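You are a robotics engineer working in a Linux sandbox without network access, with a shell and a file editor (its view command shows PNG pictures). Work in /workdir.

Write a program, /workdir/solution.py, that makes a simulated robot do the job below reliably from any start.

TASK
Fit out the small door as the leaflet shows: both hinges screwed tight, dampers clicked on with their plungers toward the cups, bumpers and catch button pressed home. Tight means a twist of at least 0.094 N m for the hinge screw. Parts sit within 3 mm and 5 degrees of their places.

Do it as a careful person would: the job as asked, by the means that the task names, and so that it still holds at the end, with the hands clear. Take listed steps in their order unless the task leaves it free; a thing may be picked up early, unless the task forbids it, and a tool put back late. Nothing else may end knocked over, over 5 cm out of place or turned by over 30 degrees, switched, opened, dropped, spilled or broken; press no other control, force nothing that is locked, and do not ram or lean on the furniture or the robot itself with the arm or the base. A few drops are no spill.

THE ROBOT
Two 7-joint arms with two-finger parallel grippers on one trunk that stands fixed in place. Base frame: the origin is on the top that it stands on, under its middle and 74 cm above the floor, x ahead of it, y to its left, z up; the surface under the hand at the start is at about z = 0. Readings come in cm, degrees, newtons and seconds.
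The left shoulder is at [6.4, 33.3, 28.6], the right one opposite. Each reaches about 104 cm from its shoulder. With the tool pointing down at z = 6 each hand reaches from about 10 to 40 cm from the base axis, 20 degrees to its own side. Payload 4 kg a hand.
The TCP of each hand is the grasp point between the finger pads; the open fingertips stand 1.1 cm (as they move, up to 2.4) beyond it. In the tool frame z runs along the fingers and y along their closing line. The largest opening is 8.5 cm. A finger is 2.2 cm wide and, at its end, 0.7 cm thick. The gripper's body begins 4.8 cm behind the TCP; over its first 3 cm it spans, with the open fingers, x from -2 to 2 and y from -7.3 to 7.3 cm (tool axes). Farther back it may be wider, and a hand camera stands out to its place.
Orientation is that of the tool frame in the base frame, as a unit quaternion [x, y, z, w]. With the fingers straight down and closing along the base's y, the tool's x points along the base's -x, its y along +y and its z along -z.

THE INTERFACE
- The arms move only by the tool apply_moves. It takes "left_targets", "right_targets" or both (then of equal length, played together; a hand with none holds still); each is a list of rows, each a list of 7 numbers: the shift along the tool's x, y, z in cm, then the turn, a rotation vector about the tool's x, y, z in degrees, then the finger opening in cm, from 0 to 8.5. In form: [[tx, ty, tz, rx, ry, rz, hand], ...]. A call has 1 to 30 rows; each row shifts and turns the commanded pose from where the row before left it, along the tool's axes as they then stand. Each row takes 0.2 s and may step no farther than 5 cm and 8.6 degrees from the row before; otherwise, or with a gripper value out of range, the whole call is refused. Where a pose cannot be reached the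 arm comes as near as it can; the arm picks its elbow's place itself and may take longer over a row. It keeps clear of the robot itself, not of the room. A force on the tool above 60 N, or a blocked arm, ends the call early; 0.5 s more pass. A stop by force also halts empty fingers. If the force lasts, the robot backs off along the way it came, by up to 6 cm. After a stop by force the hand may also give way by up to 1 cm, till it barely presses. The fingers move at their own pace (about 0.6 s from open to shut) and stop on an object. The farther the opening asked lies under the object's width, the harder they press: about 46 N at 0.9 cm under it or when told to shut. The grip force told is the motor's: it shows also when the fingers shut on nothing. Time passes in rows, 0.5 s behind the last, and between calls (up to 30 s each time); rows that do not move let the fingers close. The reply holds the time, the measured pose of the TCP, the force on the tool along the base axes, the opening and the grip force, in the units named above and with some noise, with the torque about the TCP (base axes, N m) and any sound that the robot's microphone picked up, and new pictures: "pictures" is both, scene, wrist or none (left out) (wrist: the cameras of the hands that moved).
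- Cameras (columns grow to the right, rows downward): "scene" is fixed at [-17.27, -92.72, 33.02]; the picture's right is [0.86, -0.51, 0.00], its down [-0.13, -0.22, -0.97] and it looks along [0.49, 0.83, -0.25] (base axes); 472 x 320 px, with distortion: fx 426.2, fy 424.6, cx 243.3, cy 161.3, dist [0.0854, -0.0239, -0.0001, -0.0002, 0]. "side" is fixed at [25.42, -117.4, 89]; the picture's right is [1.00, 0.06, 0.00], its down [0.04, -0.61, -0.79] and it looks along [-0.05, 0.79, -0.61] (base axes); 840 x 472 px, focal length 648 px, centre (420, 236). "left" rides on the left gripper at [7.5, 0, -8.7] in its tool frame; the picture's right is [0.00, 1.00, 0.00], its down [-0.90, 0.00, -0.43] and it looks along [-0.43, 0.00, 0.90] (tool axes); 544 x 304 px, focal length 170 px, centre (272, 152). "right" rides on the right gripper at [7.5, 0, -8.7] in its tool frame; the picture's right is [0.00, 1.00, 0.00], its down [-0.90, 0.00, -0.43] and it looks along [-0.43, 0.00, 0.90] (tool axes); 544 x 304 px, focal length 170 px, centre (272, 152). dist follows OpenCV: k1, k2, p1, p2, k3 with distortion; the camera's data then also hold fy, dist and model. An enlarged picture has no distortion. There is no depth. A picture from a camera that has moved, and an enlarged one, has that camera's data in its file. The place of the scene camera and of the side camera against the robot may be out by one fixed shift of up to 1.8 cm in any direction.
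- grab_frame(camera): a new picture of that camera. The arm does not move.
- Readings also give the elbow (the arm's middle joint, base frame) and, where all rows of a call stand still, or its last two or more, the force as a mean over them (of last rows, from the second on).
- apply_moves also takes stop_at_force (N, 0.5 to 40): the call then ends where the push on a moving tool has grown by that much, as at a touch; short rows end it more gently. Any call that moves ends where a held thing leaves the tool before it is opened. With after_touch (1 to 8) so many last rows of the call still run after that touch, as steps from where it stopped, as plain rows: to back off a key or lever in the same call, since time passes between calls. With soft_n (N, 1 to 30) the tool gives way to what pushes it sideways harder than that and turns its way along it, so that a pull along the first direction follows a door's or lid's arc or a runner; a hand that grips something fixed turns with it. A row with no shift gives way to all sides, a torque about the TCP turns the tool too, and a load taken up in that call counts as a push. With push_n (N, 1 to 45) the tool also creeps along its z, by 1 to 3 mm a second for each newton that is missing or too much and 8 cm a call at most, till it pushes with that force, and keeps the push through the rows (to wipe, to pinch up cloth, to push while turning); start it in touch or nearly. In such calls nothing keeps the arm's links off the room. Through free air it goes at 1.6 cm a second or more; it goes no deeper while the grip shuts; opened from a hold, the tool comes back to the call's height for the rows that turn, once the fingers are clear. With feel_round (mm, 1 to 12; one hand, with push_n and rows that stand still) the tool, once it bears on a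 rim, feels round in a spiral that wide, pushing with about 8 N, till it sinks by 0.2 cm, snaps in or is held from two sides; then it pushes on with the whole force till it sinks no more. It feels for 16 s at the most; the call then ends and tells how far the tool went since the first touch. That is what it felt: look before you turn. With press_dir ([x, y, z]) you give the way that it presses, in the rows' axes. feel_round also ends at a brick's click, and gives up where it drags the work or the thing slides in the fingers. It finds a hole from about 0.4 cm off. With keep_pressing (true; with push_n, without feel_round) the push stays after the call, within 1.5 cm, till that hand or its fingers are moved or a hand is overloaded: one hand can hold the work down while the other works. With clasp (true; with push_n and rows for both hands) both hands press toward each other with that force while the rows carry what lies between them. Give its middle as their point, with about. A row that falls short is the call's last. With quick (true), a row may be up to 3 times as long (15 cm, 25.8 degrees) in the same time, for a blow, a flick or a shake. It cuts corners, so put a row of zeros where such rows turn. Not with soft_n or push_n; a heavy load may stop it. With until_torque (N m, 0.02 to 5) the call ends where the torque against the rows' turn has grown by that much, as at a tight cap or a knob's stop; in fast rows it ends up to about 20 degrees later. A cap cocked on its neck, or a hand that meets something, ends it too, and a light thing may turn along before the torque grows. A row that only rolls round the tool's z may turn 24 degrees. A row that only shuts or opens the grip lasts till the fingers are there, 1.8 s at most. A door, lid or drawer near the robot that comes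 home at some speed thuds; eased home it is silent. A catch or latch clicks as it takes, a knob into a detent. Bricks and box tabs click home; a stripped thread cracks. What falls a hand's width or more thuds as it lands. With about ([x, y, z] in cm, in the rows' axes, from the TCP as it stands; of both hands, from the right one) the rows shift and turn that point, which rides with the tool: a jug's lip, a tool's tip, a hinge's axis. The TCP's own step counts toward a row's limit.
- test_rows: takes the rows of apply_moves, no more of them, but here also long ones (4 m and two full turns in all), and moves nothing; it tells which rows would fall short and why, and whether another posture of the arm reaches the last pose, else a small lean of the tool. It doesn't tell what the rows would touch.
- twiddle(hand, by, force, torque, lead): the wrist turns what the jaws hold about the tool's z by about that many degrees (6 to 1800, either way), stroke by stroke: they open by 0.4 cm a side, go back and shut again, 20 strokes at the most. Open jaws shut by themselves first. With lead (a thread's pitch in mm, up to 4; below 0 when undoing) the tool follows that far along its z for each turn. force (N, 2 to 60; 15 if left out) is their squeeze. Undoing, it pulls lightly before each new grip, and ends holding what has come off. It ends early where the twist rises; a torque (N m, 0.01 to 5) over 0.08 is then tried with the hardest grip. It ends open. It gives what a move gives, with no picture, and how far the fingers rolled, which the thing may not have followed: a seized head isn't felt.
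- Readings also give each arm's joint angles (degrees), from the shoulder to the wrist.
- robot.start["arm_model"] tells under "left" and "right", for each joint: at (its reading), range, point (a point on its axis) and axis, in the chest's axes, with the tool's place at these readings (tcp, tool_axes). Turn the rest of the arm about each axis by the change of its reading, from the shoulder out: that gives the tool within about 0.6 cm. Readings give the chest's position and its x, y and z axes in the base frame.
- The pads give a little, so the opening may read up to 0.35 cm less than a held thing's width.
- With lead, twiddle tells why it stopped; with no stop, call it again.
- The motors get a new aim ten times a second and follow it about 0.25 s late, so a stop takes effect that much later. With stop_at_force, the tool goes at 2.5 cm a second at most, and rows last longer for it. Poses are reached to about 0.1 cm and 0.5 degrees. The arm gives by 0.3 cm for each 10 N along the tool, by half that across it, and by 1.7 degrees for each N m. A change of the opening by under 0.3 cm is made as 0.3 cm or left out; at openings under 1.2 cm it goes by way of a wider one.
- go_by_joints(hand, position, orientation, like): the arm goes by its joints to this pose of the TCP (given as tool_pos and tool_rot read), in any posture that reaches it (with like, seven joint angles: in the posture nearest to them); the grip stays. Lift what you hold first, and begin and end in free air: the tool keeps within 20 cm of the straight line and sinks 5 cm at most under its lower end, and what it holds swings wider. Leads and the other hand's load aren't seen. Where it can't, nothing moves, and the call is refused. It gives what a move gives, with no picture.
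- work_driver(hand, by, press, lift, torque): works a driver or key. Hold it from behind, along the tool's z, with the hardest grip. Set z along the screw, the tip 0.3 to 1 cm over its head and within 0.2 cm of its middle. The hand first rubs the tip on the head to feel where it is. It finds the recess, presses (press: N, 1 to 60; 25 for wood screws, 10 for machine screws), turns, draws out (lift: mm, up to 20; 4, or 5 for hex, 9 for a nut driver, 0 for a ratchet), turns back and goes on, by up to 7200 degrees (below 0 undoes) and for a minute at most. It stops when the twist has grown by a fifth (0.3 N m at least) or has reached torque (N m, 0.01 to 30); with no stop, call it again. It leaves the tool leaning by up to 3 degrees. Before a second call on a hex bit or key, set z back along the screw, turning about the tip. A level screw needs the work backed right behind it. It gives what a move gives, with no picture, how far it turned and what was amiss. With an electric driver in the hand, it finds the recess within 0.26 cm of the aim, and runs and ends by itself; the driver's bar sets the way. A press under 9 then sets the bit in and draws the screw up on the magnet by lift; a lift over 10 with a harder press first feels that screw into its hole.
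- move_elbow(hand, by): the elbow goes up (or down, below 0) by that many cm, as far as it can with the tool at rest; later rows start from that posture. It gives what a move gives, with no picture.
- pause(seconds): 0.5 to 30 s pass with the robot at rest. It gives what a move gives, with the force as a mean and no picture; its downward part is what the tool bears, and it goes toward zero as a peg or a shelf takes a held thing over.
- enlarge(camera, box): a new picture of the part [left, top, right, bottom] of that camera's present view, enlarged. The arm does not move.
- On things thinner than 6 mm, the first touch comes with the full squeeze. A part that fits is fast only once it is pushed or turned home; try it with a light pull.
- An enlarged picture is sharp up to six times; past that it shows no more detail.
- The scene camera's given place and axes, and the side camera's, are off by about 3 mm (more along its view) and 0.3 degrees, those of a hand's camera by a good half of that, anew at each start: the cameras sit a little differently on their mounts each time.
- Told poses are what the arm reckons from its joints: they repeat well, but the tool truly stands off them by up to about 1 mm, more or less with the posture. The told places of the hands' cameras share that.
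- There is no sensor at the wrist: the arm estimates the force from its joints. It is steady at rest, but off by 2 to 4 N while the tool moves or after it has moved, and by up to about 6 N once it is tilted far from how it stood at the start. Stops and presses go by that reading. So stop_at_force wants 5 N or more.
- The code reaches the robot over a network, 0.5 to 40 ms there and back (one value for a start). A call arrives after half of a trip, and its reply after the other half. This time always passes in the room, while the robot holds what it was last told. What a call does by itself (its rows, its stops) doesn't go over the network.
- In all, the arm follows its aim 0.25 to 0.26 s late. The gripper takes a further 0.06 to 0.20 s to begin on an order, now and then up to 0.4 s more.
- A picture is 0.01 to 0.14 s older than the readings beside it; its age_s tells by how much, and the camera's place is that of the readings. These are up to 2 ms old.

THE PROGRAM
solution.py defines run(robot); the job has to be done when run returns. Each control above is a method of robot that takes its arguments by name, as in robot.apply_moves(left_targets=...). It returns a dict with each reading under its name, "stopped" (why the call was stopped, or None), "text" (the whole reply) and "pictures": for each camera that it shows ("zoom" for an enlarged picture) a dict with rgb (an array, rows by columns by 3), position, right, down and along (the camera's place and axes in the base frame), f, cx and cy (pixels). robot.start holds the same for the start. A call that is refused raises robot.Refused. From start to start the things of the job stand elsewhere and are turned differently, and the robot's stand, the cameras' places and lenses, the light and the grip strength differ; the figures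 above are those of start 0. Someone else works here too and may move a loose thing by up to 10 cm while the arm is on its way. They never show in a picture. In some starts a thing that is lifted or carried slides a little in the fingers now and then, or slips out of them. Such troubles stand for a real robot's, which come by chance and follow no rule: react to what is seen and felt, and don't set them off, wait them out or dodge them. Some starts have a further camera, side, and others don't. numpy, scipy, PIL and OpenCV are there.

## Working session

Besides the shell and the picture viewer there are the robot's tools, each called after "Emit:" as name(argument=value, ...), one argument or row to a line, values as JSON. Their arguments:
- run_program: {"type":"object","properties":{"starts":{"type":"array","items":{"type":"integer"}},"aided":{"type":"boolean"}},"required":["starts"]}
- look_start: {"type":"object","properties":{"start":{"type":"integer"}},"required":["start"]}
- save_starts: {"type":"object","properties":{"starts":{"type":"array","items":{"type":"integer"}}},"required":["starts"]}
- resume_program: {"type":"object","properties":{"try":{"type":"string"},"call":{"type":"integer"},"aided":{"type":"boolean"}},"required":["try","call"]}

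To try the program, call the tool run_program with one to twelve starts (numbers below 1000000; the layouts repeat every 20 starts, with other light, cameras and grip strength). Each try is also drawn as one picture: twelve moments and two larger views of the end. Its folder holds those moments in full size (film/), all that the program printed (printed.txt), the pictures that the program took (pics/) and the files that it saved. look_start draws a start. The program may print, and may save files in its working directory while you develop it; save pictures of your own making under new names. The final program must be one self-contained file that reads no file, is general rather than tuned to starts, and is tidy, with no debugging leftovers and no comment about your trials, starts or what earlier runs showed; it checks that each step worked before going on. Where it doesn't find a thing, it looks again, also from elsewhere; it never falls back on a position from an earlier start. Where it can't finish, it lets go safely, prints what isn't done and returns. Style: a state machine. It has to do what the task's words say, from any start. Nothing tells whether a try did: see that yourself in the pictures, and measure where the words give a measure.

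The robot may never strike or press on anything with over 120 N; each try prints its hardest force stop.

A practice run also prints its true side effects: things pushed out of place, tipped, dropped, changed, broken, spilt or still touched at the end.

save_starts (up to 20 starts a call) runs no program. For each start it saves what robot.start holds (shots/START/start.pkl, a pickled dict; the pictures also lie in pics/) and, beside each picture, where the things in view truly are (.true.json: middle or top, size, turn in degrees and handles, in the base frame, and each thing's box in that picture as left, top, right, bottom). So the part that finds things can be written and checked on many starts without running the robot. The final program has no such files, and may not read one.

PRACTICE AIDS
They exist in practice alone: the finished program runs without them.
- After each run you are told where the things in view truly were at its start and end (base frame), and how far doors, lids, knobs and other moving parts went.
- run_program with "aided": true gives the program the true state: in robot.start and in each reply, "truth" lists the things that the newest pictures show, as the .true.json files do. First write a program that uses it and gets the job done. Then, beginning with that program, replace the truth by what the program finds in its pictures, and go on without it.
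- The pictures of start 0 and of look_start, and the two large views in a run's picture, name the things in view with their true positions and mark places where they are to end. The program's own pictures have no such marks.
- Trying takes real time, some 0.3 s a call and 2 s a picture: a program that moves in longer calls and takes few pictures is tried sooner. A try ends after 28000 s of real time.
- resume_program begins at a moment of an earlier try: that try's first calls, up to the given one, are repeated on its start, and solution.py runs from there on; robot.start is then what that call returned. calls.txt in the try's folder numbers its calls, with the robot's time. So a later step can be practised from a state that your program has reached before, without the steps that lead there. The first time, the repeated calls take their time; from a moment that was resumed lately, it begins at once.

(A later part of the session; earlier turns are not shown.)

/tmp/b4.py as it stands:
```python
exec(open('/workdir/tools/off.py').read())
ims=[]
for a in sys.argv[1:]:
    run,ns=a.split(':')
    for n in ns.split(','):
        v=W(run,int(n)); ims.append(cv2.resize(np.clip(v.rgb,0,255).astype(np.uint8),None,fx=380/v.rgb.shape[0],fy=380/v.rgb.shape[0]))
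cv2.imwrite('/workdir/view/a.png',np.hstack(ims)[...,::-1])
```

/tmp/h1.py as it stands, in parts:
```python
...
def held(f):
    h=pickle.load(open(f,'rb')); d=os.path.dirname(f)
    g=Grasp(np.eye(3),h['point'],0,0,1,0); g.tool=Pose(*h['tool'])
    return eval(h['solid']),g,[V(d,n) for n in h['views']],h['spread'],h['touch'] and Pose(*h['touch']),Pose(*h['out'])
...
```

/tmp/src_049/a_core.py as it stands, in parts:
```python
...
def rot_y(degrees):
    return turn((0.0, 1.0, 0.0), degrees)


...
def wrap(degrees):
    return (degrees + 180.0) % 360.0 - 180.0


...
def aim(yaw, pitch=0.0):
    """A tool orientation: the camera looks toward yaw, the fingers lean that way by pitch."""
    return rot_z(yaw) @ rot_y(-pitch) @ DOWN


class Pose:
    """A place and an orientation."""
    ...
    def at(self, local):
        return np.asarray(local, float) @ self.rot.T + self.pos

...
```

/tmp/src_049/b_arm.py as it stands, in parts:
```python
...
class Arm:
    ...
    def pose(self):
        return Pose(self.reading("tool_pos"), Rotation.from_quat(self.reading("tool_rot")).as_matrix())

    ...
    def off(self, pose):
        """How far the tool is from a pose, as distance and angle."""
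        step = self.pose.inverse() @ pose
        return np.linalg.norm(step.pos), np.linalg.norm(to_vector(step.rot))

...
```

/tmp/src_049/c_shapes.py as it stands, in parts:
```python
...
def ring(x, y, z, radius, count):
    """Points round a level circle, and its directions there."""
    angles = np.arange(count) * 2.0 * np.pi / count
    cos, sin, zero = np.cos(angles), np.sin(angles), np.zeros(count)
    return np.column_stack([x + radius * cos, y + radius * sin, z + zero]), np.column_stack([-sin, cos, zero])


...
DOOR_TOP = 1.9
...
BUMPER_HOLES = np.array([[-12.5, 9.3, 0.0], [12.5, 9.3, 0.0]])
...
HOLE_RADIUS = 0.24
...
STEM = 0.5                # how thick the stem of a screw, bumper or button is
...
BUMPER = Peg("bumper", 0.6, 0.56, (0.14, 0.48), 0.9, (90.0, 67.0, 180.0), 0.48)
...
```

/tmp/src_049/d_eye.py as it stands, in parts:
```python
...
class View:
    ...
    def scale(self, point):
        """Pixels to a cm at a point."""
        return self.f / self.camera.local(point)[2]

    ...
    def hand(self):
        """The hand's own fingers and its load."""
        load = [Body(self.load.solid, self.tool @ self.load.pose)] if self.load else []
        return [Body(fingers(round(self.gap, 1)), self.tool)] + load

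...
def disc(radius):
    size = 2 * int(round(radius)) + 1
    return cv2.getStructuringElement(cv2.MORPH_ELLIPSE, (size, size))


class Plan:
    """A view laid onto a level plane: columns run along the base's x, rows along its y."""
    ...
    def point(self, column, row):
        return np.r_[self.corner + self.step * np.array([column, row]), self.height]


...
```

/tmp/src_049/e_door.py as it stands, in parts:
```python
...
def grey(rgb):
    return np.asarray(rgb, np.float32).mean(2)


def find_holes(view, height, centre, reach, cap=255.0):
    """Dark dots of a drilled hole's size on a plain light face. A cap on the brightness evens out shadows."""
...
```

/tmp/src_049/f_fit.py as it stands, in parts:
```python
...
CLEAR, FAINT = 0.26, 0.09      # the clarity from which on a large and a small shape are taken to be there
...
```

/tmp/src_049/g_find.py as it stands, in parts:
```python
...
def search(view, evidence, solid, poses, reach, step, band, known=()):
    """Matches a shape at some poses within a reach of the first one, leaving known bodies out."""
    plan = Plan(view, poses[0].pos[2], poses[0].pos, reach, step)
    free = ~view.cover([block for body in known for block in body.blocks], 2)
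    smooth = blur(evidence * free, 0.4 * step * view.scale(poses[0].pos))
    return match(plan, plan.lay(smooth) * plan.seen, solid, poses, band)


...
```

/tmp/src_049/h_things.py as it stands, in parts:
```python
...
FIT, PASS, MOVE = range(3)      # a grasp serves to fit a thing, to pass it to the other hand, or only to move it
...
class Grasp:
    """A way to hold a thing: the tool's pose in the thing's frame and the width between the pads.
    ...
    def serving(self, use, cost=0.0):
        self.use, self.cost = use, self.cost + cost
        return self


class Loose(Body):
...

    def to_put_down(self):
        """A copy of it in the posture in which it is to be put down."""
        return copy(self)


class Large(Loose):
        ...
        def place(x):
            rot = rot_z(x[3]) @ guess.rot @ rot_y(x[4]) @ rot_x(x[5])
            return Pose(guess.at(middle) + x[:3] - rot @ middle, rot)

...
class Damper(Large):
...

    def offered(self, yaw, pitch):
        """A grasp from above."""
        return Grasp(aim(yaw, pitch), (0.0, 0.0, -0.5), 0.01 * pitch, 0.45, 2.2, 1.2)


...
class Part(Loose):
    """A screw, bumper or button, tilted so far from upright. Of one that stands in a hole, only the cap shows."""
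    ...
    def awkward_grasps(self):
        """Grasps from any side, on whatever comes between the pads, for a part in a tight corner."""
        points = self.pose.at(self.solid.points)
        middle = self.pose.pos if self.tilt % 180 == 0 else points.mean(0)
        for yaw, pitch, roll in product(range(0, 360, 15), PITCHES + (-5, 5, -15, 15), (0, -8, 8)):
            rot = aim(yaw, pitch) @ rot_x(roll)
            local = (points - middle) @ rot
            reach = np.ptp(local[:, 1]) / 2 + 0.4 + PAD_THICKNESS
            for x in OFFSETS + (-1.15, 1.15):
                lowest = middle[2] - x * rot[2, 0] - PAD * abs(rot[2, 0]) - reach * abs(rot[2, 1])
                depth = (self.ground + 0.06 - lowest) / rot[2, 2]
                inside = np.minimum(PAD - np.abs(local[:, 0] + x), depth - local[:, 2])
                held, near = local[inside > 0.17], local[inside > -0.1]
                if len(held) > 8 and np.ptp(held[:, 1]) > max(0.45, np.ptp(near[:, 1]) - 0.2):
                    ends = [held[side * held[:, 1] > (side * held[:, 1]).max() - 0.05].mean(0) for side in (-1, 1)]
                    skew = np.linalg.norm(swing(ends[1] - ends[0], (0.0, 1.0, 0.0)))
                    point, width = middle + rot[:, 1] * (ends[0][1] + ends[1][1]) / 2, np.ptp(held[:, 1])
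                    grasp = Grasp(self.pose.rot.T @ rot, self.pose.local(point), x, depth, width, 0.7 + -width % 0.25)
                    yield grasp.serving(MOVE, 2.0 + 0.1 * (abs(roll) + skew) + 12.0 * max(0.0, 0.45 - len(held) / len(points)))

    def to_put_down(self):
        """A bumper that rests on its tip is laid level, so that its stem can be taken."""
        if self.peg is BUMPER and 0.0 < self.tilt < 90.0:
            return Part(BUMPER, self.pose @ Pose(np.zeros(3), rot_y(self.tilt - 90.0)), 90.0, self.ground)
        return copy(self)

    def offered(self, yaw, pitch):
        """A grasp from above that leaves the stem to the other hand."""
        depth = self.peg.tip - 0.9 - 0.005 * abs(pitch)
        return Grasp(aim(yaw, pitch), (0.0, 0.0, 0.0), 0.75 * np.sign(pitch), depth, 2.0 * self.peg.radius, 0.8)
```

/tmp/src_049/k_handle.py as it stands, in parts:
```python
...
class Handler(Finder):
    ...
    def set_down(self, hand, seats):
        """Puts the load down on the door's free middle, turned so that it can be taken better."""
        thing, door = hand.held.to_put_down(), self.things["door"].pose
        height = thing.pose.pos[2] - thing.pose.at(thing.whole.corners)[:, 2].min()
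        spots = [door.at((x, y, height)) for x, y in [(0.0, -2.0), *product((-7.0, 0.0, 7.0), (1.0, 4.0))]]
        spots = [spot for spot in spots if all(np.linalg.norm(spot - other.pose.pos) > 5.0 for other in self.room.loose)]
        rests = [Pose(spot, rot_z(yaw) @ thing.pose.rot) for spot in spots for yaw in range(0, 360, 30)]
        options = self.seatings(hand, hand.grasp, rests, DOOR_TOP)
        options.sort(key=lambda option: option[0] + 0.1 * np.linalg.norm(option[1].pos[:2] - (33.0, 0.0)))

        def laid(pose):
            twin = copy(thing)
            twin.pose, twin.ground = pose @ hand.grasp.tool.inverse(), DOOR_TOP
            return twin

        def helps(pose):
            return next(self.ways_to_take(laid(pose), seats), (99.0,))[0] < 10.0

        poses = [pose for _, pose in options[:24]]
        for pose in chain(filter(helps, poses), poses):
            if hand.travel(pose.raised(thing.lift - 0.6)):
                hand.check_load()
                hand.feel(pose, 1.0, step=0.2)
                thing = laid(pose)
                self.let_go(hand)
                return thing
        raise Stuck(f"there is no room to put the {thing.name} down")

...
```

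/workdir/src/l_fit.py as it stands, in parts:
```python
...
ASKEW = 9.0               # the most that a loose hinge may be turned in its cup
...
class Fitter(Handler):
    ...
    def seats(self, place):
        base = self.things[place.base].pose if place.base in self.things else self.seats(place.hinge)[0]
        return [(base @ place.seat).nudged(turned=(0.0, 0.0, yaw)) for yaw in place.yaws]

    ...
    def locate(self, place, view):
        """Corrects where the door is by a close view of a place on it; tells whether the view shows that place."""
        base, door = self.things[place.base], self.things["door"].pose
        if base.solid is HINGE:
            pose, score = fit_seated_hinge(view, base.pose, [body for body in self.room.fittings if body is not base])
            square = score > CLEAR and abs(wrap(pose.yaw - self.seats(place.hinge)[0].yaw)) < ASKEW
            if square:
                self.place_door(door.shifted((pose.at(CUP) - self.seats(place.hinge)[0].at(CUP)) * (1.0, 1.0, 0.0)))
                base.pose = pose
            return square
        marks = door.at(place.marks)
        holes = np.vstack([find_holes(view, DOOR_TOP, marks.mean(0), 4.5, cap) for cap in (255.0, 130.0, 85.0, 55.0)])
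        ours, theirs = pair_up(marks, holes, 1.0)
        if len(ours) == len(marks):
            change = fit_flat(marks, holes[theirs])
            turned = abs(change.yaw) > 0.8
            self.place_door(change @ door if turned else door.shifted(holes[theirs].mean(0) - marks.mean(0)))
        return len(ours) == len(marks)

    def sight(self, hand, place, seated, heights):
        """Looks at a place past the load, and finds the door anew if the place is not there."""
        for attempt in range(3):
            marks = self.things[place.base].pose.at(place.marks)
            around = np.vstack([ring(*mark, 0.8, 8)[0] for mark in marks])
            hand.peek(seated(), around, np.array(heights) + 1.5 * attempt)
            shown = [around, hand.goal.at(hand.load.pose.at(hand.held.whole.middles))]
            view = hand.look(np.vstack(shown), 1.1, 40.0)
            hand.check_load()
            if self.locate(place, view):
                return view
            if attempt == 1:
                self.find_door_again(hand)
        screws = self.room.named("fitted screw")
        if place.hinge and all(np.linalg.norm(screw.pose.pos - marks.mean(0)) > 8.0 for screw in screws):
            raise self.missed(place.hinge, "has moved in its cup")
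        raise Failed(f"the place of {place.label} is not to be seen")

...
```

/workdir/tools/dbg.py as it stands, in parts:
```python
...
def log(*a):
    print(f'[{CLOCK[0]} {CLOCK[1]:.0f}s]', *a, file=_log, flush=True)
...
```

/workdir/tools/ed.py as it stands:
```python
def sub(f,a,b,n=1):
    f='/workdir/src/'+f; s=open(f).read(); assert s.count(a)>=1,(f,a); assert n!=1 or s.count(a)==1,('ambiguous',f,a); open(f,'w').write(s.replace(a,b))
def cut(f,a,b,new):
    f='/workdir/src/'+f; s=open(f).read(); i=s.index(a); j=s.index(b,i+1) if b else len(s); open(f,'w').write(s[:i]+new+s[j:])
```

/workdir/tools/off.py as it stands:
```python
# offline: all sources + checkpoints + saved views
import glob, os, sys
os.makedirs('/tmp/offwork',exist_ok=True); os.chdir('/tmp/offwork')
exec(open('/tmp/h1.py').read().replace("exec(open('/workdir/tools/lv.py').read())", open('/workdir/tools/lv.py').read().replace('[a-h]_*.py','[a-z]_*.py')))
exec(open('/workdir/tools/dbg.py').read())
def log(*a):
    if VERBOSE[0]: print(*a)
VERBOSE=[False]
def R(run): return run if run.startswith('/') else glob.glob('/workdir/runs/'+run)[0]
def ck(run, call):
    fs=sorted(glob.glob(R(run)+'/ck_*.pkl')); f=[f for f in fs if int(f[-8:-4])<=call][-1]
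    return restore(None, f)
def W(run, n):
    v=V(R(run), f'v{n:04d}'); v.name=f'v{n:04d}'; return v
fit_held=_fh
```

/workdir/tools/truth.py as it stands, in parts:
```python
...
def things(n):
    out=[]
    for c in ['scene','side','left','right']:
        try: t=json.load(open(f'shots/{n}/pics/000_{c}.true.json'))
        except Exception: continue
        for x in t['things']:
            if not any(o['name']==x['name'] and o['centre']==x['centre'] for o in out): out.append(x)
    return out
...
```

```bash
cd /workdir && python3 /tmp/b4.py 049_start2019:1010,1015 049_start2010:808 && tools/lq 049_start2015 1330 1700 | grep -v "SHORT\|refit\| grip " | cut -c1-150 | head -40; sed -n '/^def find_holes/,/^def /p' src/*.py
```

```text
f0.58 f0.58 f0.57 f0.59 f0.58 f0.50 f0.57 f0.49 f0.57 1401 TROUBLE the bumper does not go in
1401 STATE FIT bumper 1
1402 TROUBLE the left hand can't get to the place of bumper 1
1402 STATE RETREAT bumper 1
1404 TROUBLE the left arm finds no way
1404 STATE SET_DOWN bumper 1
f-0.02 1420 STATE SEEK bumper 1
1429 = identify_small ([22.47 6.06 1.9 ] . (bumper)) -> bumper180@[24.36 6.64 2.32]y180.0
1429 STATE PICK bumper 1
1429 > pick (left bumper180@[24.36 6.64 2.32]y180.0 Pw0.5c0.5) lean [-26. 15. 0.] yaw 60 spare [2.]
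1443 STATE PASS_OVER bumper 1
1455 = fit_offered (bumper180@[24.4 6.63 2.32]y180.0 [40.1 3.94 27.95]y-36.1t65.4 .) -> ([40.15 3.9 27.93]y-36.9t64.5 0.34)
1467 STATE FIT bumper 1
f0.04 1488 = held (v1488) shift [-0.07 0.05 0.04] turn [ 0.11 -0.62 0.01] score 0.32
f0.60 fNone 1511 = fit_standing (. [11.8 -7. 2.33]y92.4 v1511) -> ([11.85 -7.06 2.33]y92.4 0.42)
1511 STATE PRESS bumper 1
f0.12 1526 = press (right (15.00 25.00 35.00 45.00)) -> None
1527 STATE PICK bumper 2
1527 > pick (right bumper90@[ 19.35 -12.95 0.6 ]y166.0t90.0 Mw1.7c2.7) lean [-5. 0. 0.] yaw 90 spare [0.73]
1532 TROUBLE the bumper is not where it was
1532 STATE SEEK bumper 2
none18.32,-12.45 1553 = identify_small ([ 21.83 -11.5 0. ] . (bumper)) -> bumper90@[ 22.03 -11.6 0.6 ]y174.9t90.0
1553 STATE PICK bumper 2
1553 > pick (right bumper90@[ 22.03 -11.6 0.6 ]y174.9t90.0 Mw1.7c2.0) lean [ 0. -0. 0.] yaw 105 spare [0.95]
1571 STATE SET_DOWN bumper 2
f-0.01 1584 STATE SEEK bumper 2
1596 = identify_small ([21.87 6.02 1.9 ] . (bumper)) -> bumper90@[22.68 6.16 2.5 ]y173.7t90.0
1596 STATE PICK bumper 2
1596 > pick (left bumper90@[22.68 6.16 2.5 ]y173.7t90.0 Pw0.5c-0.0) lean [ 0. -0. 0.] yaw 174 spare [2.]
1609 STATE PASS_OVER bumper 2
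1619 = fit_offered (bumper90@[22.71 6.21 2.5 ]y173.6t90.0 [32.98 4.04 10.99]y73.9t64.9 .) -> ([32.95 4.01 10.89]y73.9t65.8 0.22)
1632 STATE FIT bumper 2
1646 = fit_door (v1646 [20.57 5.88 1.9 ]y92.4 ) -> [20.69 5.88 1.9 ]y92.2
1650 TROUBLE the place of bumper 2 is not to be seen
1650 STATE FIT bumper 2
1664 = fit_door (v1664 [20.69 5.88 1.9 ]y92.2 ) -> [20.7 5.87 1.9 ]y92.2
1668 TROUBLE the place of bumper 2 is not to be seen
1668 STATE SET_DOWN bumper 2
f-0.14 1683 STATE SEEK bumper 2
1695 = identify_small ([22.7 5.95 1.9 ] . (bumper)) -> bumper0@[22.76 5.89 3.08]y0.0
def find_holes(view, height, centre, reach, cap=255.0):
    """Dark dots of a drilled hole's size on a plain light face. A cap on the brightness evens out shadows."""
    plan = Plan(view, height, centre, reach, np.clip(0.7 / view.scale(np.r_[centre[:2], height]), 0.02, 0.06))
    light = np.minimum(grey(plan.rgb), cap)
    radius = HOLE_RADIUS / plan.step
    ratio = light / np.maximum(cv2.morphologyEx(light, cv2.MORPH_CLOSE, disc(1.7 * radius)), 1.0)
    count, _, stats, centres = cv2.connectedComponentsWithStats(((ratio < 0.68) & plan.seen).astype(np.uint8))
    holes, half = [], int(2.2 * radius) + 1
    rows, columns = np.mgrid[-half:half + 1, -half:half + 1]
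    for (_, _, width, tall, area), (column, row) in zip(stats[1:], centres[1:]):
        c, r = int(round(column)), int(round(row))
        window = np.s_[max(r - half, 0):r + half + 1, max(c - half, 0):c + half + 1]
        if not 0.45 < area / (np.pi * radius ** 2) < 1.7 or max(width, tall) > 3.2 * radius \
                or ratio[window].shape != rows.shape or not plan.seen[window].all():
            continue
        away = np.hypot(columns + c - column, rows + r - row) / radius
        if np.percentile(ratio[window][(away > 1.6) & (away < 2.2)], 10) < 0.85:
            continue
        weight = np.clip((0.88 - ratio[window]) / 0.35, 0, 1) * (away < 1.6)
        holes.append(plan.point(c + (weight * columns).sum() / weight.sum(), r + (weight * rows).sum() / weight.sum()))
    return np.array(holes).reshape(-1, 3)


def fit_flat(model, seen):
```

View /workdir/view/a.png

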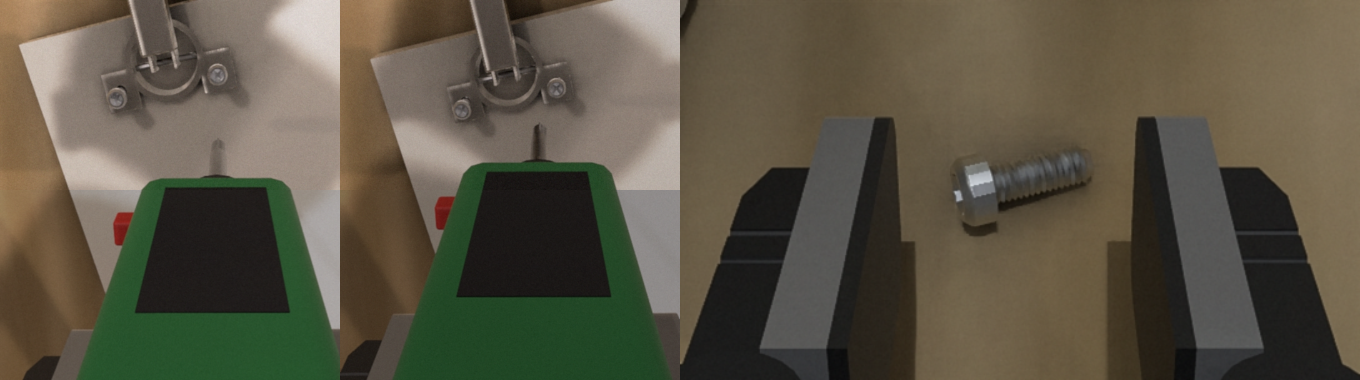

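```bash
cd /workdir && ls runs/049_start2015 | grep "^v1\(19\|2[0-3]\|6[3-6]\).*png" | tr '\n' ' '; tools/lq 049_start2015 1180 1260 | grep -v "SHORT\|refit\| grip " | cut -c1-150 | head; grep -h "feel.*-> 0.[56]\|feel.*None" runs/049_start2015/log.txt | sed -n '/^\[12[4-9]/p;/^\[1[45][09]/p' | cut -c1-62 | head -8; python3 /tmp/b4.py 049_start2015:$(ls runs/049_start2015 | grep "^v1\(2[0-3]\|6[34]\).*png" | sed 's/v//;s/.png//' | head -6 | tr '\n' ',' | sed 's/,$//')
```

```text
v1197.png v1201.png v1216.png v1220.png v1235.png v1638.png v1641.png v1646.png v1650.png v1656.png v1659.png v1664.png v1668.png 1191 STATE FIT bumper 1
f-0.02 1216 = held (v1216) shift [-0.01 -0.02 -0.02] turn [ 2.09 14.57 -0.01] score 0.34
f0.00 1235 = held (v1235) shift [ 0.01 0. -0. ] turn [-0.41 1.55 -0. ] score 0.34
f0.61 f0.59 
[1244 1447s]    feel left [11.94 -5.98  4.37] -> 0.61 | (2,-3,
[1253 1453s]    feel left [12.04 -6.01  4.37] -> 0.59 | (4,-2,
[1261 1459s]    feel left [11.85 -5.95  4.37] -> 0.60 | (5,-3,
[1270 1466s]    feel left [12.02 -5.91  4.37] -> 0.57 | (-5,3,
[1278 1472s]    feel left [11.87 -6.05  4.37] -> 0.58 | (-4,2,
[1287 1478s]    feel left [11.92 -5.88  4.37] -> 0.56 | (-0,-2
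[1296 1485s]    feel left [11.97 -6.08  4.37] -> 0.61 | (-5,4,
[1400 1562s]    feel left [11.99 -6.18  4.37] -> 0.57 | (-3,3,
```

View /workdir/view/a.png

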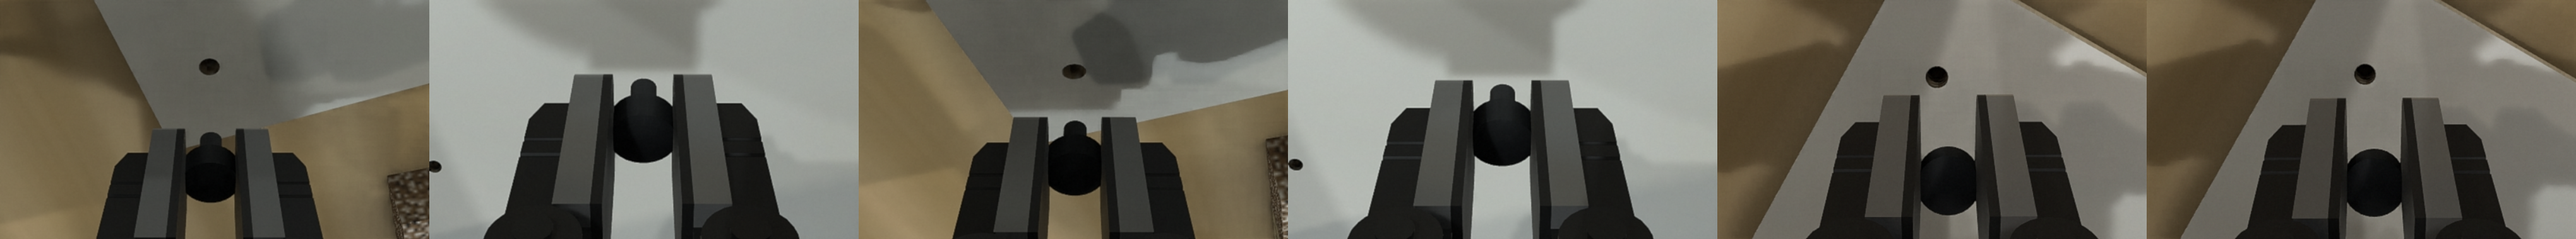

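```bash
cd /workdir && cat > /tmp/a4.py <<'E'
exec(open('/workdir/tools/off.py').read())
job=ck('049_start2015',1632)
door=job.things['door'].pose; m=door.at(BUMPER_HOLES[1]); print(m)
for n in (1638,1641,1650,1656,1659,1668):
    view=W('049_start2015',n)
    plan = Plan(view, DOOR_TOP, m, 4.5, np.clip(0.7 / view.scale(m), 0.02, 0.06))
    for cap in (255,85):
        light=np.minimum(grey(plan.rgb),cap); radius=HOLE_RADIUS/plan.step
        ratio = light / np.maximum(cv2.morphologyEx(light, cv2.MORPH_CLOSE, disc(1.7 * radius)), 1.0)
        count, _, stats, centres = cv2.connectedComponentsWithStats(((ratio < 0.68) & plan.seen).astype(np.uint8))
        for (_, _, w, t, area), (c, r) in zip(stats[1:], centres[1:]):
            p=plan.point(c,r)
            if np.linalg.norm(p-m)<1:
                half=int(2.2*radius)+1; c,r=int(c),int(r); win=np.s_[r-half:r+half+1,c-half:c+half+1]
                print(n,cap,p,'area',round(area/np.pi/radius**2,2),'w',round(max(w,t)/radius,2),'seen',plan.seen[win].mean().round(2), find_holes(view,DOOR_TOP,m,4.5,cap).tolist())
E
python3 /tmp/a4.py; sed -n '/^class Plan/,/^class /p' src/d_eye.py | head -40; sed -n '/^class View/,/^class /p' src/d_eye.py | head -60
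```

```text
[10.75 17.98  1.9 ]
1638 255 [10.94 18.05  1.9 ] area 1.32 w 2.33 seen 0.93 []
1638 85 [10.94 18.05  1.9 ] area 1.2 w 2.17 seen 0.93 []
1641 255 [10.94 18.04  1.9 ] area 1.3 w 2.33 seen 0.99 []
1641 85 [10.94 18.04  1.9 ] area 1.23 w 2.25 seen 0.99 []
1650 255 [10.95 18.03  1.9 ] area 1.31 w 2.33 seen 0.98 []
1650 85 [10.95 18.03  1.9 ] area 1.21 w 2.25 seen 0.98 []
1656 255 [10.93 18.05  1.9 ] area 1.31 w 2.33 seen 0.88 []
1656 85 [10.93 18.05  1.9 ] area 1.22 w 2.25 seen 0.88 []
1659 255 [10.94 18.04  1.9 ] area 1.3 w 2.33 seen 0.97 []
1659 85 [10.93 18.04  1.9 ] area 1.22 w 2.25 seen 0.97 []
1668 255 [10.93 18.04  1.9 ] area 1.31 w 2.25 seen 0.91 []
1668 85 [10.93 18.04  1.9 ] area 1.23 w 2.25 seen 0.91 []
class Plan:
    """A view laid onto a level plane: columns run along the base's x, rows along its y."""

    def __init__(self, view, height, centre, reach, step):
        self.view, self.height, self.step = view, height, step
        reach = np.broadcast_to(reach, 2)
        self.corner = np.asarray(centre, float)[:2] - reach
        columns, rows = (2 * reach / step).astype(int) + 1
        rot, offset = view.camera.rot, np.r_[self.corner, height] - view.camera.pos
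        lens = np.array([[view.f, 0, view.centre[0]], [0, view.f, view.centre[1]], [0, 0, 1]])
        self.warp = lens @ np.column_stack([step * rot[0], step * rot[1], offset @ rot])
        self.size = (int(columns), int(rows))
        self.rgb = self.lay(view.rgb, cv2.BORDER_REPLICATE)
        depth = np.add.outer(self.warp[2, 1] * np.arange(rows), self.warp[2, 0] * np.arange(columns))
        self.seen = (self.lay(view.unhidden.astype(np.float32)) > 0.99) & (depth + self.warp[2, 2] > 0)

    def lay(self, image, border=cv2.BORDER_CONSTANT):
        flags = cv2.INTER_LINEAR | cv2.WARP_INVERSE_MAP
        return cv2.warpPerspective(image, self.warp, self.size, flags=flags, borderMode=border)

    def cover(self, blocks):
        """Where convex blocks appear in the plan."""
        mask = np.zeros(self.size[::-1], np.uint8)
        for block in blocks:
            eye = self.view.camera.pos
            flat = eye[:2] + (block[:, :2] - eye[:2]) * (eye[2] - self.height) / np.maximum(eye[2] - block[:, 2:], 0.5)
            hull = cv2.convexHull(np.int32((flat - self.corner) / self.step * 16))
            cv2.fillConvexPoly(mask, hull, 1, shift=4)
        return mask > 0

    def point(self, column, row):
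        return np.r_[self.corner + self.step * np.array([column, row]), self.height]


def piece_together(tiles, axis):
    """Joins pictures along an axis, with their exposures evened out."""
    for k in range(1, len(tiles)):
        ours, theirs = np.take(tiles[k], 1, axis), np.take(tiles[k - 1], -2, axis)
        tiles[k] = tiles[k] * np.float32(np.median((theirs + 1.0) / (ours + 1.0)))
    return np.concatenate(tiles, axis)
class View:
    """A picture of a hand's camera."""

    def __init__(self, picture, mount, white, gap, load):
        self.rgb, self.white = np.float32(picture["rgb"]), white
        self.told = Pose(picture["position"], np.column_stack([picture[k] for k in ("right", "down", "along")]))
        self.camera = self.told @ mount
        self.tool = self.told @ CAMERA.inverse()
        self.f = picture["f"]
        self.centre = np.array([picture["cx"], picture["cy"]]) - 0.5
        self.gap, self.load = gap, load

    def of_load(self):
        """The same view in the tool frame, for a look at what the hand holds."""
        view = copy(self)
        view.__dict__.pop("unhidden", None)
        view.camera, view.tool, view.load = self.tool.inverse() @ self.camera, Pose(np.zeros(3)), None
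        return view

    def balanced(self, white):
        """The same view with another colour taken for white."""
        self.white = white
        self.__dict__.pop("tones", None)
        return self

    def pixels(self, points):
        local = self.camera.local(points)
        return self.centre + self.f * local[..., :2] / np.maximum(local[..., 2:], 1e-3)

    def rays(self, pixels):
        flat = (np.asarray(pixels, float) - self.centre) / self.f
        return np.concatenate([flat, np.ones(flat.shape[:-1] + (1,))], -1) @ self.camera.rot.T

    def on_plane(self, pixels, height):
        rays = self.rays(pixels)
        return self.camera.pos + rays * (height - self.camera.pos[2]) / rays[..., 2:]

    def scale(self, point):
        """Pixels to a cm at a point."""
        return self.f / self.camera.local(point)[2]

    def cover(self, blocks, grow=0):
        """Where convex blocks appear in the picture."""
        mask = np.zeros(self.rgb.shape[:2], np.uint8)
        for block in blocks:
            depth = self.camera.local(block)[:, 2] - 2.0
            front, back = block[depth > 0.0, None], block[depth <= 0.0]
            share = depth[depth > 0.0, None] / np.subtract.outer(depth[depth > 0.0], depth[depth <= 0.0])
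            shown = np.concatenate([front, front + share[..., None] * (back - front)], axis=1).reshape(-1, 3)
            if len(shown):
                cv2.fillConvexPoly(mask, cv2.convexHull(np.int32(self.pixels(shown) * 16)), 1, shift=4)
        return cv2.dilate(mask, disc(grow)) > 0 if grow else mask > 0

    @property
    def hand(self):
        """The hand's own fingers and its load."""
        load = [Body(self.load.solid, self.tool @ self.load.pose)] if self.load else []
        return [Body(fingers(round(self.gap, 1)), self.tool)] + load

    @cached_property
```

```bash
cd /workdir && tools/lq 049_start2019 2248 2345 | grep -v "SHORT\| grip " | cut -c1-170 | head -30; echo; tools/lq 049_start2005 440 700 | grep -v "SHORT\|fit_seated\|tugged\|= held" | cut -c1-150 | head -36
```

```text
f0.14 2251 = press (left (15.00 25.00 35.00 45.00)) -> None
2252 STATE PICK catch button 1
2252 TROUBLE the catch button can't be grasped where it seems to be
2252 STATE SEEK catch button 1
2263 = identify_small ([ 35.47 -40.82 0. ] . (catch button)) -> catch button180@[ 35. -40.71 0.35]y180.0
2263 STATE PICK catch button 1
2263 TROUBLE the catch button can't be grasped where it seems to be
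2263 STATE SEEK catch button 1
2272 = identify_small ([ 35. -40.71 0. ] . (catch button)) -> catch button180@[ 35.43 -40.3 0.35]y179.9
2272 STATE PICK catch button 1
2272 TROUBLE the catch button can't be grasped where it seems to be
2272 STATE SEEK catch button 1
2280 = identify_small ([ 35.43 -40.3 0. ] . (catch button)) -> catch button180@[ 35.64 -40.53 0.35]y179.9
2280 STATE PICK catch button 1
2280 TROUBLE the catch button can't be grasped where it seems to be
2280 STATE SEEK catch button 1
2288 = identify_small ([ 35.64 -40.53 0. ] . (catch button)) -> catch button90@[ 35.57 -40.79 0.9 ]y-167.8t90.0
2288 STATE PICK catch button 1
2288 > pick (right catch button90@[ 35.57 -40.79 0.9 ]y-167.8t90.0 Mw1.8c6.0) lean [ 8. -10. 0.] yaw 1 spare [0.12]
2293 = refit (catch button90@[ 35.57 -40.79 0.9 ]y-167.8t90.0 v2293 .) -> 0.09
2293 TROUBLE the catch button is not where it was
2293 STATE SEEK catch button 1
none35.37,-40.64 2317 = identify_small ([ 33.55 -46.62 0. ] . (catch button)) -> catch button180@[ 33.54 -46.47 0.35]y180.0
2317 STATE PICK catch button 1
2317 > pick (right catch button180@[ 33.54 -46.47 0.35]y180.0 Pw0.5c1.5) lean [ -0. -10. 0.] yaw 0 spare [0.72]
2322 = refit (catch button180@[ 33.54 -46.47 0.35]y180.0 v2322 .) -> 0.93
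2331 STATE PASS_OVER catch button 1
2341 = fit_offered (catch button180@[ 33.49 -46.41 0.35]y-179.9 [40.08 3.9 28. ]y179.9t89.9 .) -> ([40.28 3.79 28. ]y-179.9t90.3 0.51)

fNone 447 grip left 0.88 [ 0.1 -1.3 0.3]
448 STATE SET_DOWN screw 2
f-0.02 462 STATE SEEK screw 2
470 = identify_small ([35. -1.47 1.9 ] . (screw)) -> screw80@[34.23 -1.65 2.38]y11.9t80.0
470 STATE PICK screw 2
472 > pick (right screw80@[34.23 -1.65 2.38]y11.9t80.0 Pw0.5c-0.1) lean [ 0. -0. 0.] yaw 12 spare [2.]
481 = refit (screw80@[34.23 -1.65 2.38]y11.9t80.0 v0481 .) -> 0.73
f-0.02 492 grip right 0.0 [ 2.1 -1.7 6.1]
493 TROUBLE the screw did not come between the fingers
493 STATE SEEK screw 2
504 = identify_small ([34.86 -1.58 1.9 ] . (screw)) -> screw80@[33.97 -1.47 2.38]y8.2t80.0
504 STATE PICK screw 2
506 > pick (left screw80@[33.97 -1.47 2.38]y8.2t80.0 Pw0.5c-0.1) lean [ 0. -0. 0.] yaw 8 spare [2.]
515 = refit (screw80@[33.97 -1.47 2.38]y8.2t80.0 v0515 .) -> 0.74
f-0.00 526 grip left 0.0 [-0.2 -1.3 6.5]
527 TROUBLE the screw did not come between the fingers
527 STATE SEEK screw 2
535 = identify_small ([34.62 -1.39 1.9 ] . (screw)) -> screw80@[34.03 -2.67 2.38]y23.3t80.0
535 STATE PICK screw 2
537 > pick (right screw80@[34.03 -2.67 2.38]y23.3t80.0 Pw0.5c0.9) lean [-0. -0. 0.] yaw -157 spare [2.]
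545 = refit (screw80@[34.03 -2.67 2.38]y23.3t80.0 v0545 .) -> 0.52
f-0.03 556 grip right 0.4 [-1.1 -2.5 0.4]
557 STATE PASS_OVER screw 2
567 = fit_offered (screw80@[34.01 -2.73 2.38]y22.9t80.0 [33.07 3.97 10.96]y-50.4t50.1 .) -> ([33.04 4.08 10.92]y-50.7t49.6 0.32)
fNone 575 grip left 0.88 [ 1.5 -1.4 1.4]
579 STATE FIT screw 2
619 STATE PICK screw 3
621 > pick (left screw80@[ 16.83 -33.71 0.48]y19.3t80.0 Mw0.9c0.0) lean [-3. 9. 0.] yaw -161 spare [1.17]
626 = refit (screw80@[ 16.83 -33.71 0.48]y19.3t80.0 v0626 .) -> 1.06
f-0.03 637 grip left 0.88 [ 0.5 -1.7 1.1]
638 STATE SET_DOWN screw 3
f0.03 651 STATE SEEK screw 3
659 = identify_small ([35.02 -1.3 1.9 ] . (screw)) -> screw80@[34.24 -1.51 2.38]y18.3t80.0
659 STATE PICK screw 3
659 > pick (right screw80@[34.24 -1.51 2.38]y18.3t80.0 Pw0.5c0.9) lean [ 0. -0. 0.] yaw -162 spare [2.]
666 = refit (screw80@[34.24 -1.51 2.38]y18.3t80.0 v0666 .) -> 0.56
```

```bash
cd /workdir && cat > /tmp/a5.py <<'E'
import re,glob
ok=[];bad=[]
for f in sorted(glob.glob('/workdir/runs/04[349]_*/log.txt')):
    L=open(f).read().split('\n')
    for i,l in enumerate(L):
        m=re.search(r'> pick \((\w+) screw80@\[([^\]]*)\].* Pw0.5c(-?[\d.]+)\)',l)
        if m:
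            seg=L[i+1:i+12]
            fe=next((s for s in seg if 'feel' in s),None); gr=next((s for s in seg if ' grip ' in s),None)
            if not fe or not gr: continue
            g=float(gr.split()[4]); F=re.search(r'\[([^\]]*)\]$',gr).group(1).split()
            rf=next((s for s in seg if 'refit' in s),'')
            (ok if g>0.2 else bad).append((f[14:27],l.split()[0][1:],m.group(1),m.group(2).split()[2],m.group(3),rf.split()[-1],fe.split('->')[1].strip(),g,F[2]))
print(len(ok),len(bad))
for b in bad: print(*b)
print()
for b in ok[-8:]: print(*b)
from collections import Counter
print(Counter(o[4] for o in ok),Counter(o[4] for o in bad))
import numpy as np
print(np.percentile([float(o[-1]) for o in ok],[5,50,95]), np.percentile([o[-2] for o in ok],[5,50,95]))
E
python3 /tmp/a5.py
```

```text
103 10
044_start1000 839 left 2.38 -0.1 0.56 -0.01 | (2,7,4;3) (-2,4,6;3) (0,2,16;5) (2,2,29;7) (-9,4,2;1) 0.0 6.8
044_start1007 474 left 2.38 -0.1 0.57 -0.00 | (2,1,6;2) (-6,-0,4;1) (-1,-5,16;4) (-1,-5,30;7) (-3,-3,5;2) 0.0 6.2
044_start1007 1031 left 2.38 -0.1 0.78 -0.00 | (-2,4,6;2) (-2,4,3;2) (-2,4,17;4) (-1,5,30;9) (-2,6,-1;2) 0.0 2.3
049_start2005 472 right 2.38 -0.1 0.73 -0.02 | (4,3,-1;0) (4,1,4;-0) (7,3,14;1) (7,4,28;4) (6,3,-1;0) 0.0 6.1
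049_start2005 506 left 2.38 -0.1 0.74 -0.00 | (-6,1,7;1) (-3,-2,4;1) (-3,-3,16;3) (-3,-3,30;5) (-1,-3,5;1) 0.0 6.5
049_start2005 659 right 2.38 0.9 0.56 -0.01 | (-4,-4,2;-0) (0,6,3;0) (-1,6,16;4) (-1,7,29;6) (-1,8,-1;0) 0.0 6.6
049_start2009 919 left 2.38 -0.1 0.55 -0.05 | (-1,2,7;-1) (1,1,-0;-1) (1,0,12;2) (2,0,25;4) (1,1,6;-1) 0.0 2.6
049_start2012 858 left 2.38 -0.1 0.65 -0.02 | (2,-7,6;-0) (0,-5,-2;0) (0,-5,13;2) (0,-5,28;7) (0,-5,-1;0) 0.0 7.5
049_start2012 1370 left 2.38 -0.1 0.67 -0.00 | (1,0,9;-0) (2,-2,3;-0) (2,-1,16;2) (2,-2,30;4) (-0,1,3;-1) 0.0 5.2
049_start2012 1537 right 2.38 -0.1 0.76 -0.03 | (-2,-2,0;1) (1,1,1;0) (4,4,12;5) (4,4,27;8) (3,3,-1;1) 0.0 1.2

049_start2018 380 right 2.38 -0.1 0.76 -0.00 | (4,-2,-1;1) (3,-3,3;0) (4,-1,3;3) (4,-1,16;6) (3,-2,-2;2) 0.4 1.
049_start2018 523 right 2.38 -0.1 0.76 0.02 | (-3,-2,1;1) (-1,1,3;0) (-2,3,6;2) (-2,3,19;5) (-2,3,-2;1) 0.4 0.3
049_start2018 649 right 2.38 -0.1 0.76 -0.00 | (-1,-5,3;2) (-0,5,4;2) (1,3,17;4) (1,3,30;9) (1,2,-2;1) 0.4 0.9
049_start2018 775 right 2.38 -0.1 0.77 -0.03 | (-2,-1,-4;1) (-0,2,2;0) (1,2,13;6) (1,2,27;9) (1,2,-1;1) 0.4 0.6
049_start2019 352 right 2.38 -0.1 0.69 -0.01 | (-3,-0,5;1) (-2,-0,6;2) (2,2,16;4) (2,2,29;10) (1,2,-1;2) 0.4 1.4
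049_start2019 508 right 2.38 -0.1 0.57 -0.00 | (-0,-3,4;2) (1,1,4;2) (1,1,16;5) (1,1,30;11) (1,1,-2;3) 0.4 2.7
049_start2019 632 right 2.38 -0.1 0.67 -0.02 | (-2,-1,3;2) (2,3,3;2) (5,5,14;5) (5,4,28;11) (2,2,-2;2) 0.4 2.
049_start2019 814 right 2.38 -0.1 0.79 -0.01 | (2,2,0;2) (0,2,2;1) (-1,1,16;4) (0,1,29;9) (-1,1,-1;2) 0.4 1.1
Counter({'-0.1': 97, '0.9': 6}) Counter({'-0.1': 9, '0.9': 1})
[-2.2   0.6   2.68] [0.37 0.4  0.42]
```

```bash
cd /workdir && python3 - <<'E'
exec(open('/workdir/tools/ed.py').read())
# stem grasps for upside-down parts in a corner
sub('h_things.py','''        """Grasps from any side, on whatever comes between the pads, for a part in a tight corner."""
        points = self.pose.at(self.solid.points)
''','''        """Grasps from any side, on whatever comes between the pads, for a part in a tight corner."""
        if self.tilt == 180.0:
            for yaw, pitch, x, bite in product(range(0, 360, 10), range(-30, 31, 5), (-0.85, 0.0, 0.85), (0.28, 0.19)):
                if 2.0 * bite + self.peg.radius * np.tan(np.radians(abs(pitch))) < self.peg.tip - self.peg.head / 2:
                    stem = Grasp(self.pose.rot.T @ aim(yaw, pitch), (0.0, 0.0, bite - self.peg.tip), x, bite, STEM, 1.0)
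                    yield stem.serving(MOVE, 3.0 - 5.0 * bite)
        points = self.pose.at(self.solid.points)
''')
sub('h_things.py','''    def to_put_down(self):
        """A copy of it in the posture in which it is to be put down."""''','''    def to_put_down(self, grasp):
        """A copy of it in the posture in which it is to be put down from a grasp."""''')
cut('h_things.py','''    def to_put_down(self):
        """A bumper''','''    def offered(self, yaw, pitch):
        """A grasp from above that''','''    def to_put_down(self, grasp):
        """Where the fingers allow, a bumper that rests on its tip is laid level, so that its stem can be taken."""
        flat = rot_y(self.tilt - 90.0)
        if self.peg is BUMPER and 0.0 < self.tilt < 90.0 and (grasp.tips @ (self.pose.rot @ flat)[2]).min() > -BUMPER.radius:
            return Part(BUMPER, self.pose @ Pose(np.zeros(3), flat), 90.0, self.ground)
        return copy(self)

''')
sub('k_handle.py','hand.held.to_put_down()','hand.held.to_put_down(hand.grasp)')
# hinge seen faintly, but where it was
sub('l_fit.py','''            square = score > CLEAR and abs(wrap(pose.yaw - self.seats(place.hinge)[0].yaw)) < ASKEW
''','''            unmoved = np.linalg.norm(pose.pos - base.pose.pos) < 0.35 and abs(wrap(pose.yaw - base.pose.yaw)) < 3.0
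            square = score > (0.7 if unmoved else 1.0) * CLEAR and abs(wrap(pose.yaw - self.seats(place.hinge)[0].yaw)) < ASKEW
''')
sub('l_fit.py','ring(*mark, 0.8, 8)[0]','ring(*mark, 0.8 + 0.4 * attempt, 8)[0]')
E
grep -n "plan.seen\[window\]" -B3 -A8 src/e_door.py; sed -n '/def unhidden/,/^$/p' src/d_eye.py; cat src/j_track.py | sed -n 1,99p
```

```text
19-        c, r = int(round(column)), int(round(row))
20-        window = np.s_[max(r - half, 0):r + half + 1, max(c - half, 0):c + half + 1]
21-        if not 0.45 < area / (np.pi * radius ** 2) < 1.7 or max(width, tall) > 3.2 * radius \
22:                or ratio[window].shape != rows.shape or not plan.seen[window].all():
23-            continue
24-        away = np.hypot(columns + c - column, rows + r - row) / radius
25-        if np.percentile(ratio[window][(away > 1.6) & (away < 2.2)], 10) < 0.85:
26-            continue
27-        weight = np.clip((0.88 - ratio[window]) / 0.35, 0, 1) * (away < 1.6)
28-        holes.append(plan.point(c + (weight * columns).sum() / weight.sum(), r + (weight * rows).sum() / weight.sum()))
29-    return np.array(holes).reshape(-1, 3)
30-
    def unhidden(self):
        """Where the hand is not in the way."""
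        return ~self.cover([block for body in self.hand for block in body.blocks], int(0.012 * self.f))



# ----------------------------------------------------------------------------- keeping track of loose things

LARGE_STOCK = {"hinge": 2, "damper": 2}
SMALL_STOCK = {SCREW.name: 4, BUMPER.name: 2, BUTTON.name: 1}


class Finder(Bench):
    """Finds the loose things, and finds them again when they are not where they were."""

    def known(self, name):
        return [thing for thing in self.room.loose if thing.name == name]

    def count(self, name):
        """How many things of a kind are fitted, in a hand or known to lie somewhere."""
        things = self.room.loose + [hand.held for hand in self.hands if hand.held]
        return sum(thing.name == name for thing in things) + len(self.room.named(f"fitted {name}"))

    def lacking(self, stock):
        """The names of the things of a stock that are not accounted for."""
        return [name for name, number in stock.items() for _ in range(number - self.count(name))]

    def under(self, point):
        return np.r_[point[:2], ground_at(point, self.room.grounds)]

    def closer(self, point, distance, margin, lean, unlike=None):
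        """A close view of a point by whichever hand can get one."""
        hand = self.nearest_hand(point)
        return (hand.look_at(point, distance, margin, lean, unlike)
                or hand.other.look_at(point, distance, margin, lean, unlike))

    def inspect(self, point, stock):
        """Takes note of the thing of a stock that rests near a point, if there is one."""
        distance, margin = (24.0, 6.5) if stock is LARGE_STOCK else (21.0, 2.6)
        first = self.closer(point + 0.4 * UP, distance, margin, 10.0)
        if first is None:
            return
        views = list(filter(None, (first, self.closer(point + 0.4 * UP, distance, margin, 45.0, first))))
        if stock is LARGE_STOCK:
            thing = identify_large(views, point, self.room)
        else:
            thing = identify_small(views, point, self.room, self.lacking(stock))
        if thing:
            self.room.loose[:] = [other for other in self.room.loose if np.linalg.norm(other.pose.pos - thing.pose.pos) > 0.7]
            self.room.loose.append(thing)

    def strays(self, view, middle, stock):
        """The points in a view where an unknown thing of a stock may rest, the likeliest first."""
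        room, scale = self.room, view.scale(middle)
        least, usual, most = (1.5, 12.0, 80.0) if stock is LARGE_STOCK else (0.2, 1.3, 7.0)
        found = blobs(view, unlike_ground(view, scale, room.grounds, room.fittings + room.loose), scale, room.grounds)
        found.sort(key=lambda blob: 0.03 * np.linalg.norm(blob[0] - middle) - min(1.0, blob[1] / usual))
        return [point for point, area in found if least < area < most and np.linalg.norm(point - middle) < 20.0]

    def sweep(self, place, stock, blanks):
        """Looks down on a place and inspects what shows there; what has twice been a blank is left out."""
        view, earlier = self.nearest_hand(place).look_at(place, 35.0, 17.0, density=16.0), len(blanks)

        def fresh(point):
            repeats = [k for k, blank in enumerate(blanks) if np.linalg.norm(point - blank) < 1.0]
            return len(repeats) < 2 and all(k < earlier for k in repeats)

        while view and (lacking := len(self.lacking(stock))):
            point = next(filter(fresh, self.strays(view, place, stock)), None)
            if point is None:
                return
            self.inspect(point, stock)
            if len(self.lacking(stock)) >= lacking:
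                blanks.append(point)

    def find(self, stock, near):
        """Looks for what is lacking of a stock, first round a place and then all over the table.
        Where one kind is too many, one of that kind may have been mistaken."""
        places = [self.under(near + (x, y, 0.0)) for x in range(-48, 49, 12) for y in range(-112, 113, 14)]
        places = [place for place in places if 6.0 < place[0] < 54.0 and abs(place[1] + 6.0) < 60.0]
        places.sort(key=lambda place: -np.linalg.norm(place - near))
        blanks, checked = [], []
        while self.lacking(stock):
            doubtful = [thing for thing in self.room.loose
                        if thing.name in stock and self.count(thing.name) > stock[thing.name] and thing not in checked]
            if doubtful:
                self.room.forget(doubtful[-1])
                self.inspect(self.under(doubtful[-1].middle), stock)
                checked += self.room.loose[-1:]
            elif places:
                self.sweep(places.pop(), stock, blanks)
            else:
                raise Failed(f"not found: {', '.join(self.lacking(stock))}")

    def find_door_again(self, hand):
        door = self.things["door"].pose
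        known = [body for body in self.room.fittings if body not in self.room.named("fitted")]
        for lean in (0.0, 20.0):
            view = hand.look_at(door.pos, 42.0, 26.0, lean, density=10.0)
            pose = view and fit_door(view, door, known)
            if pose:
                return self.place_door(pose)
        raise Failed("the door is not to be found")
```

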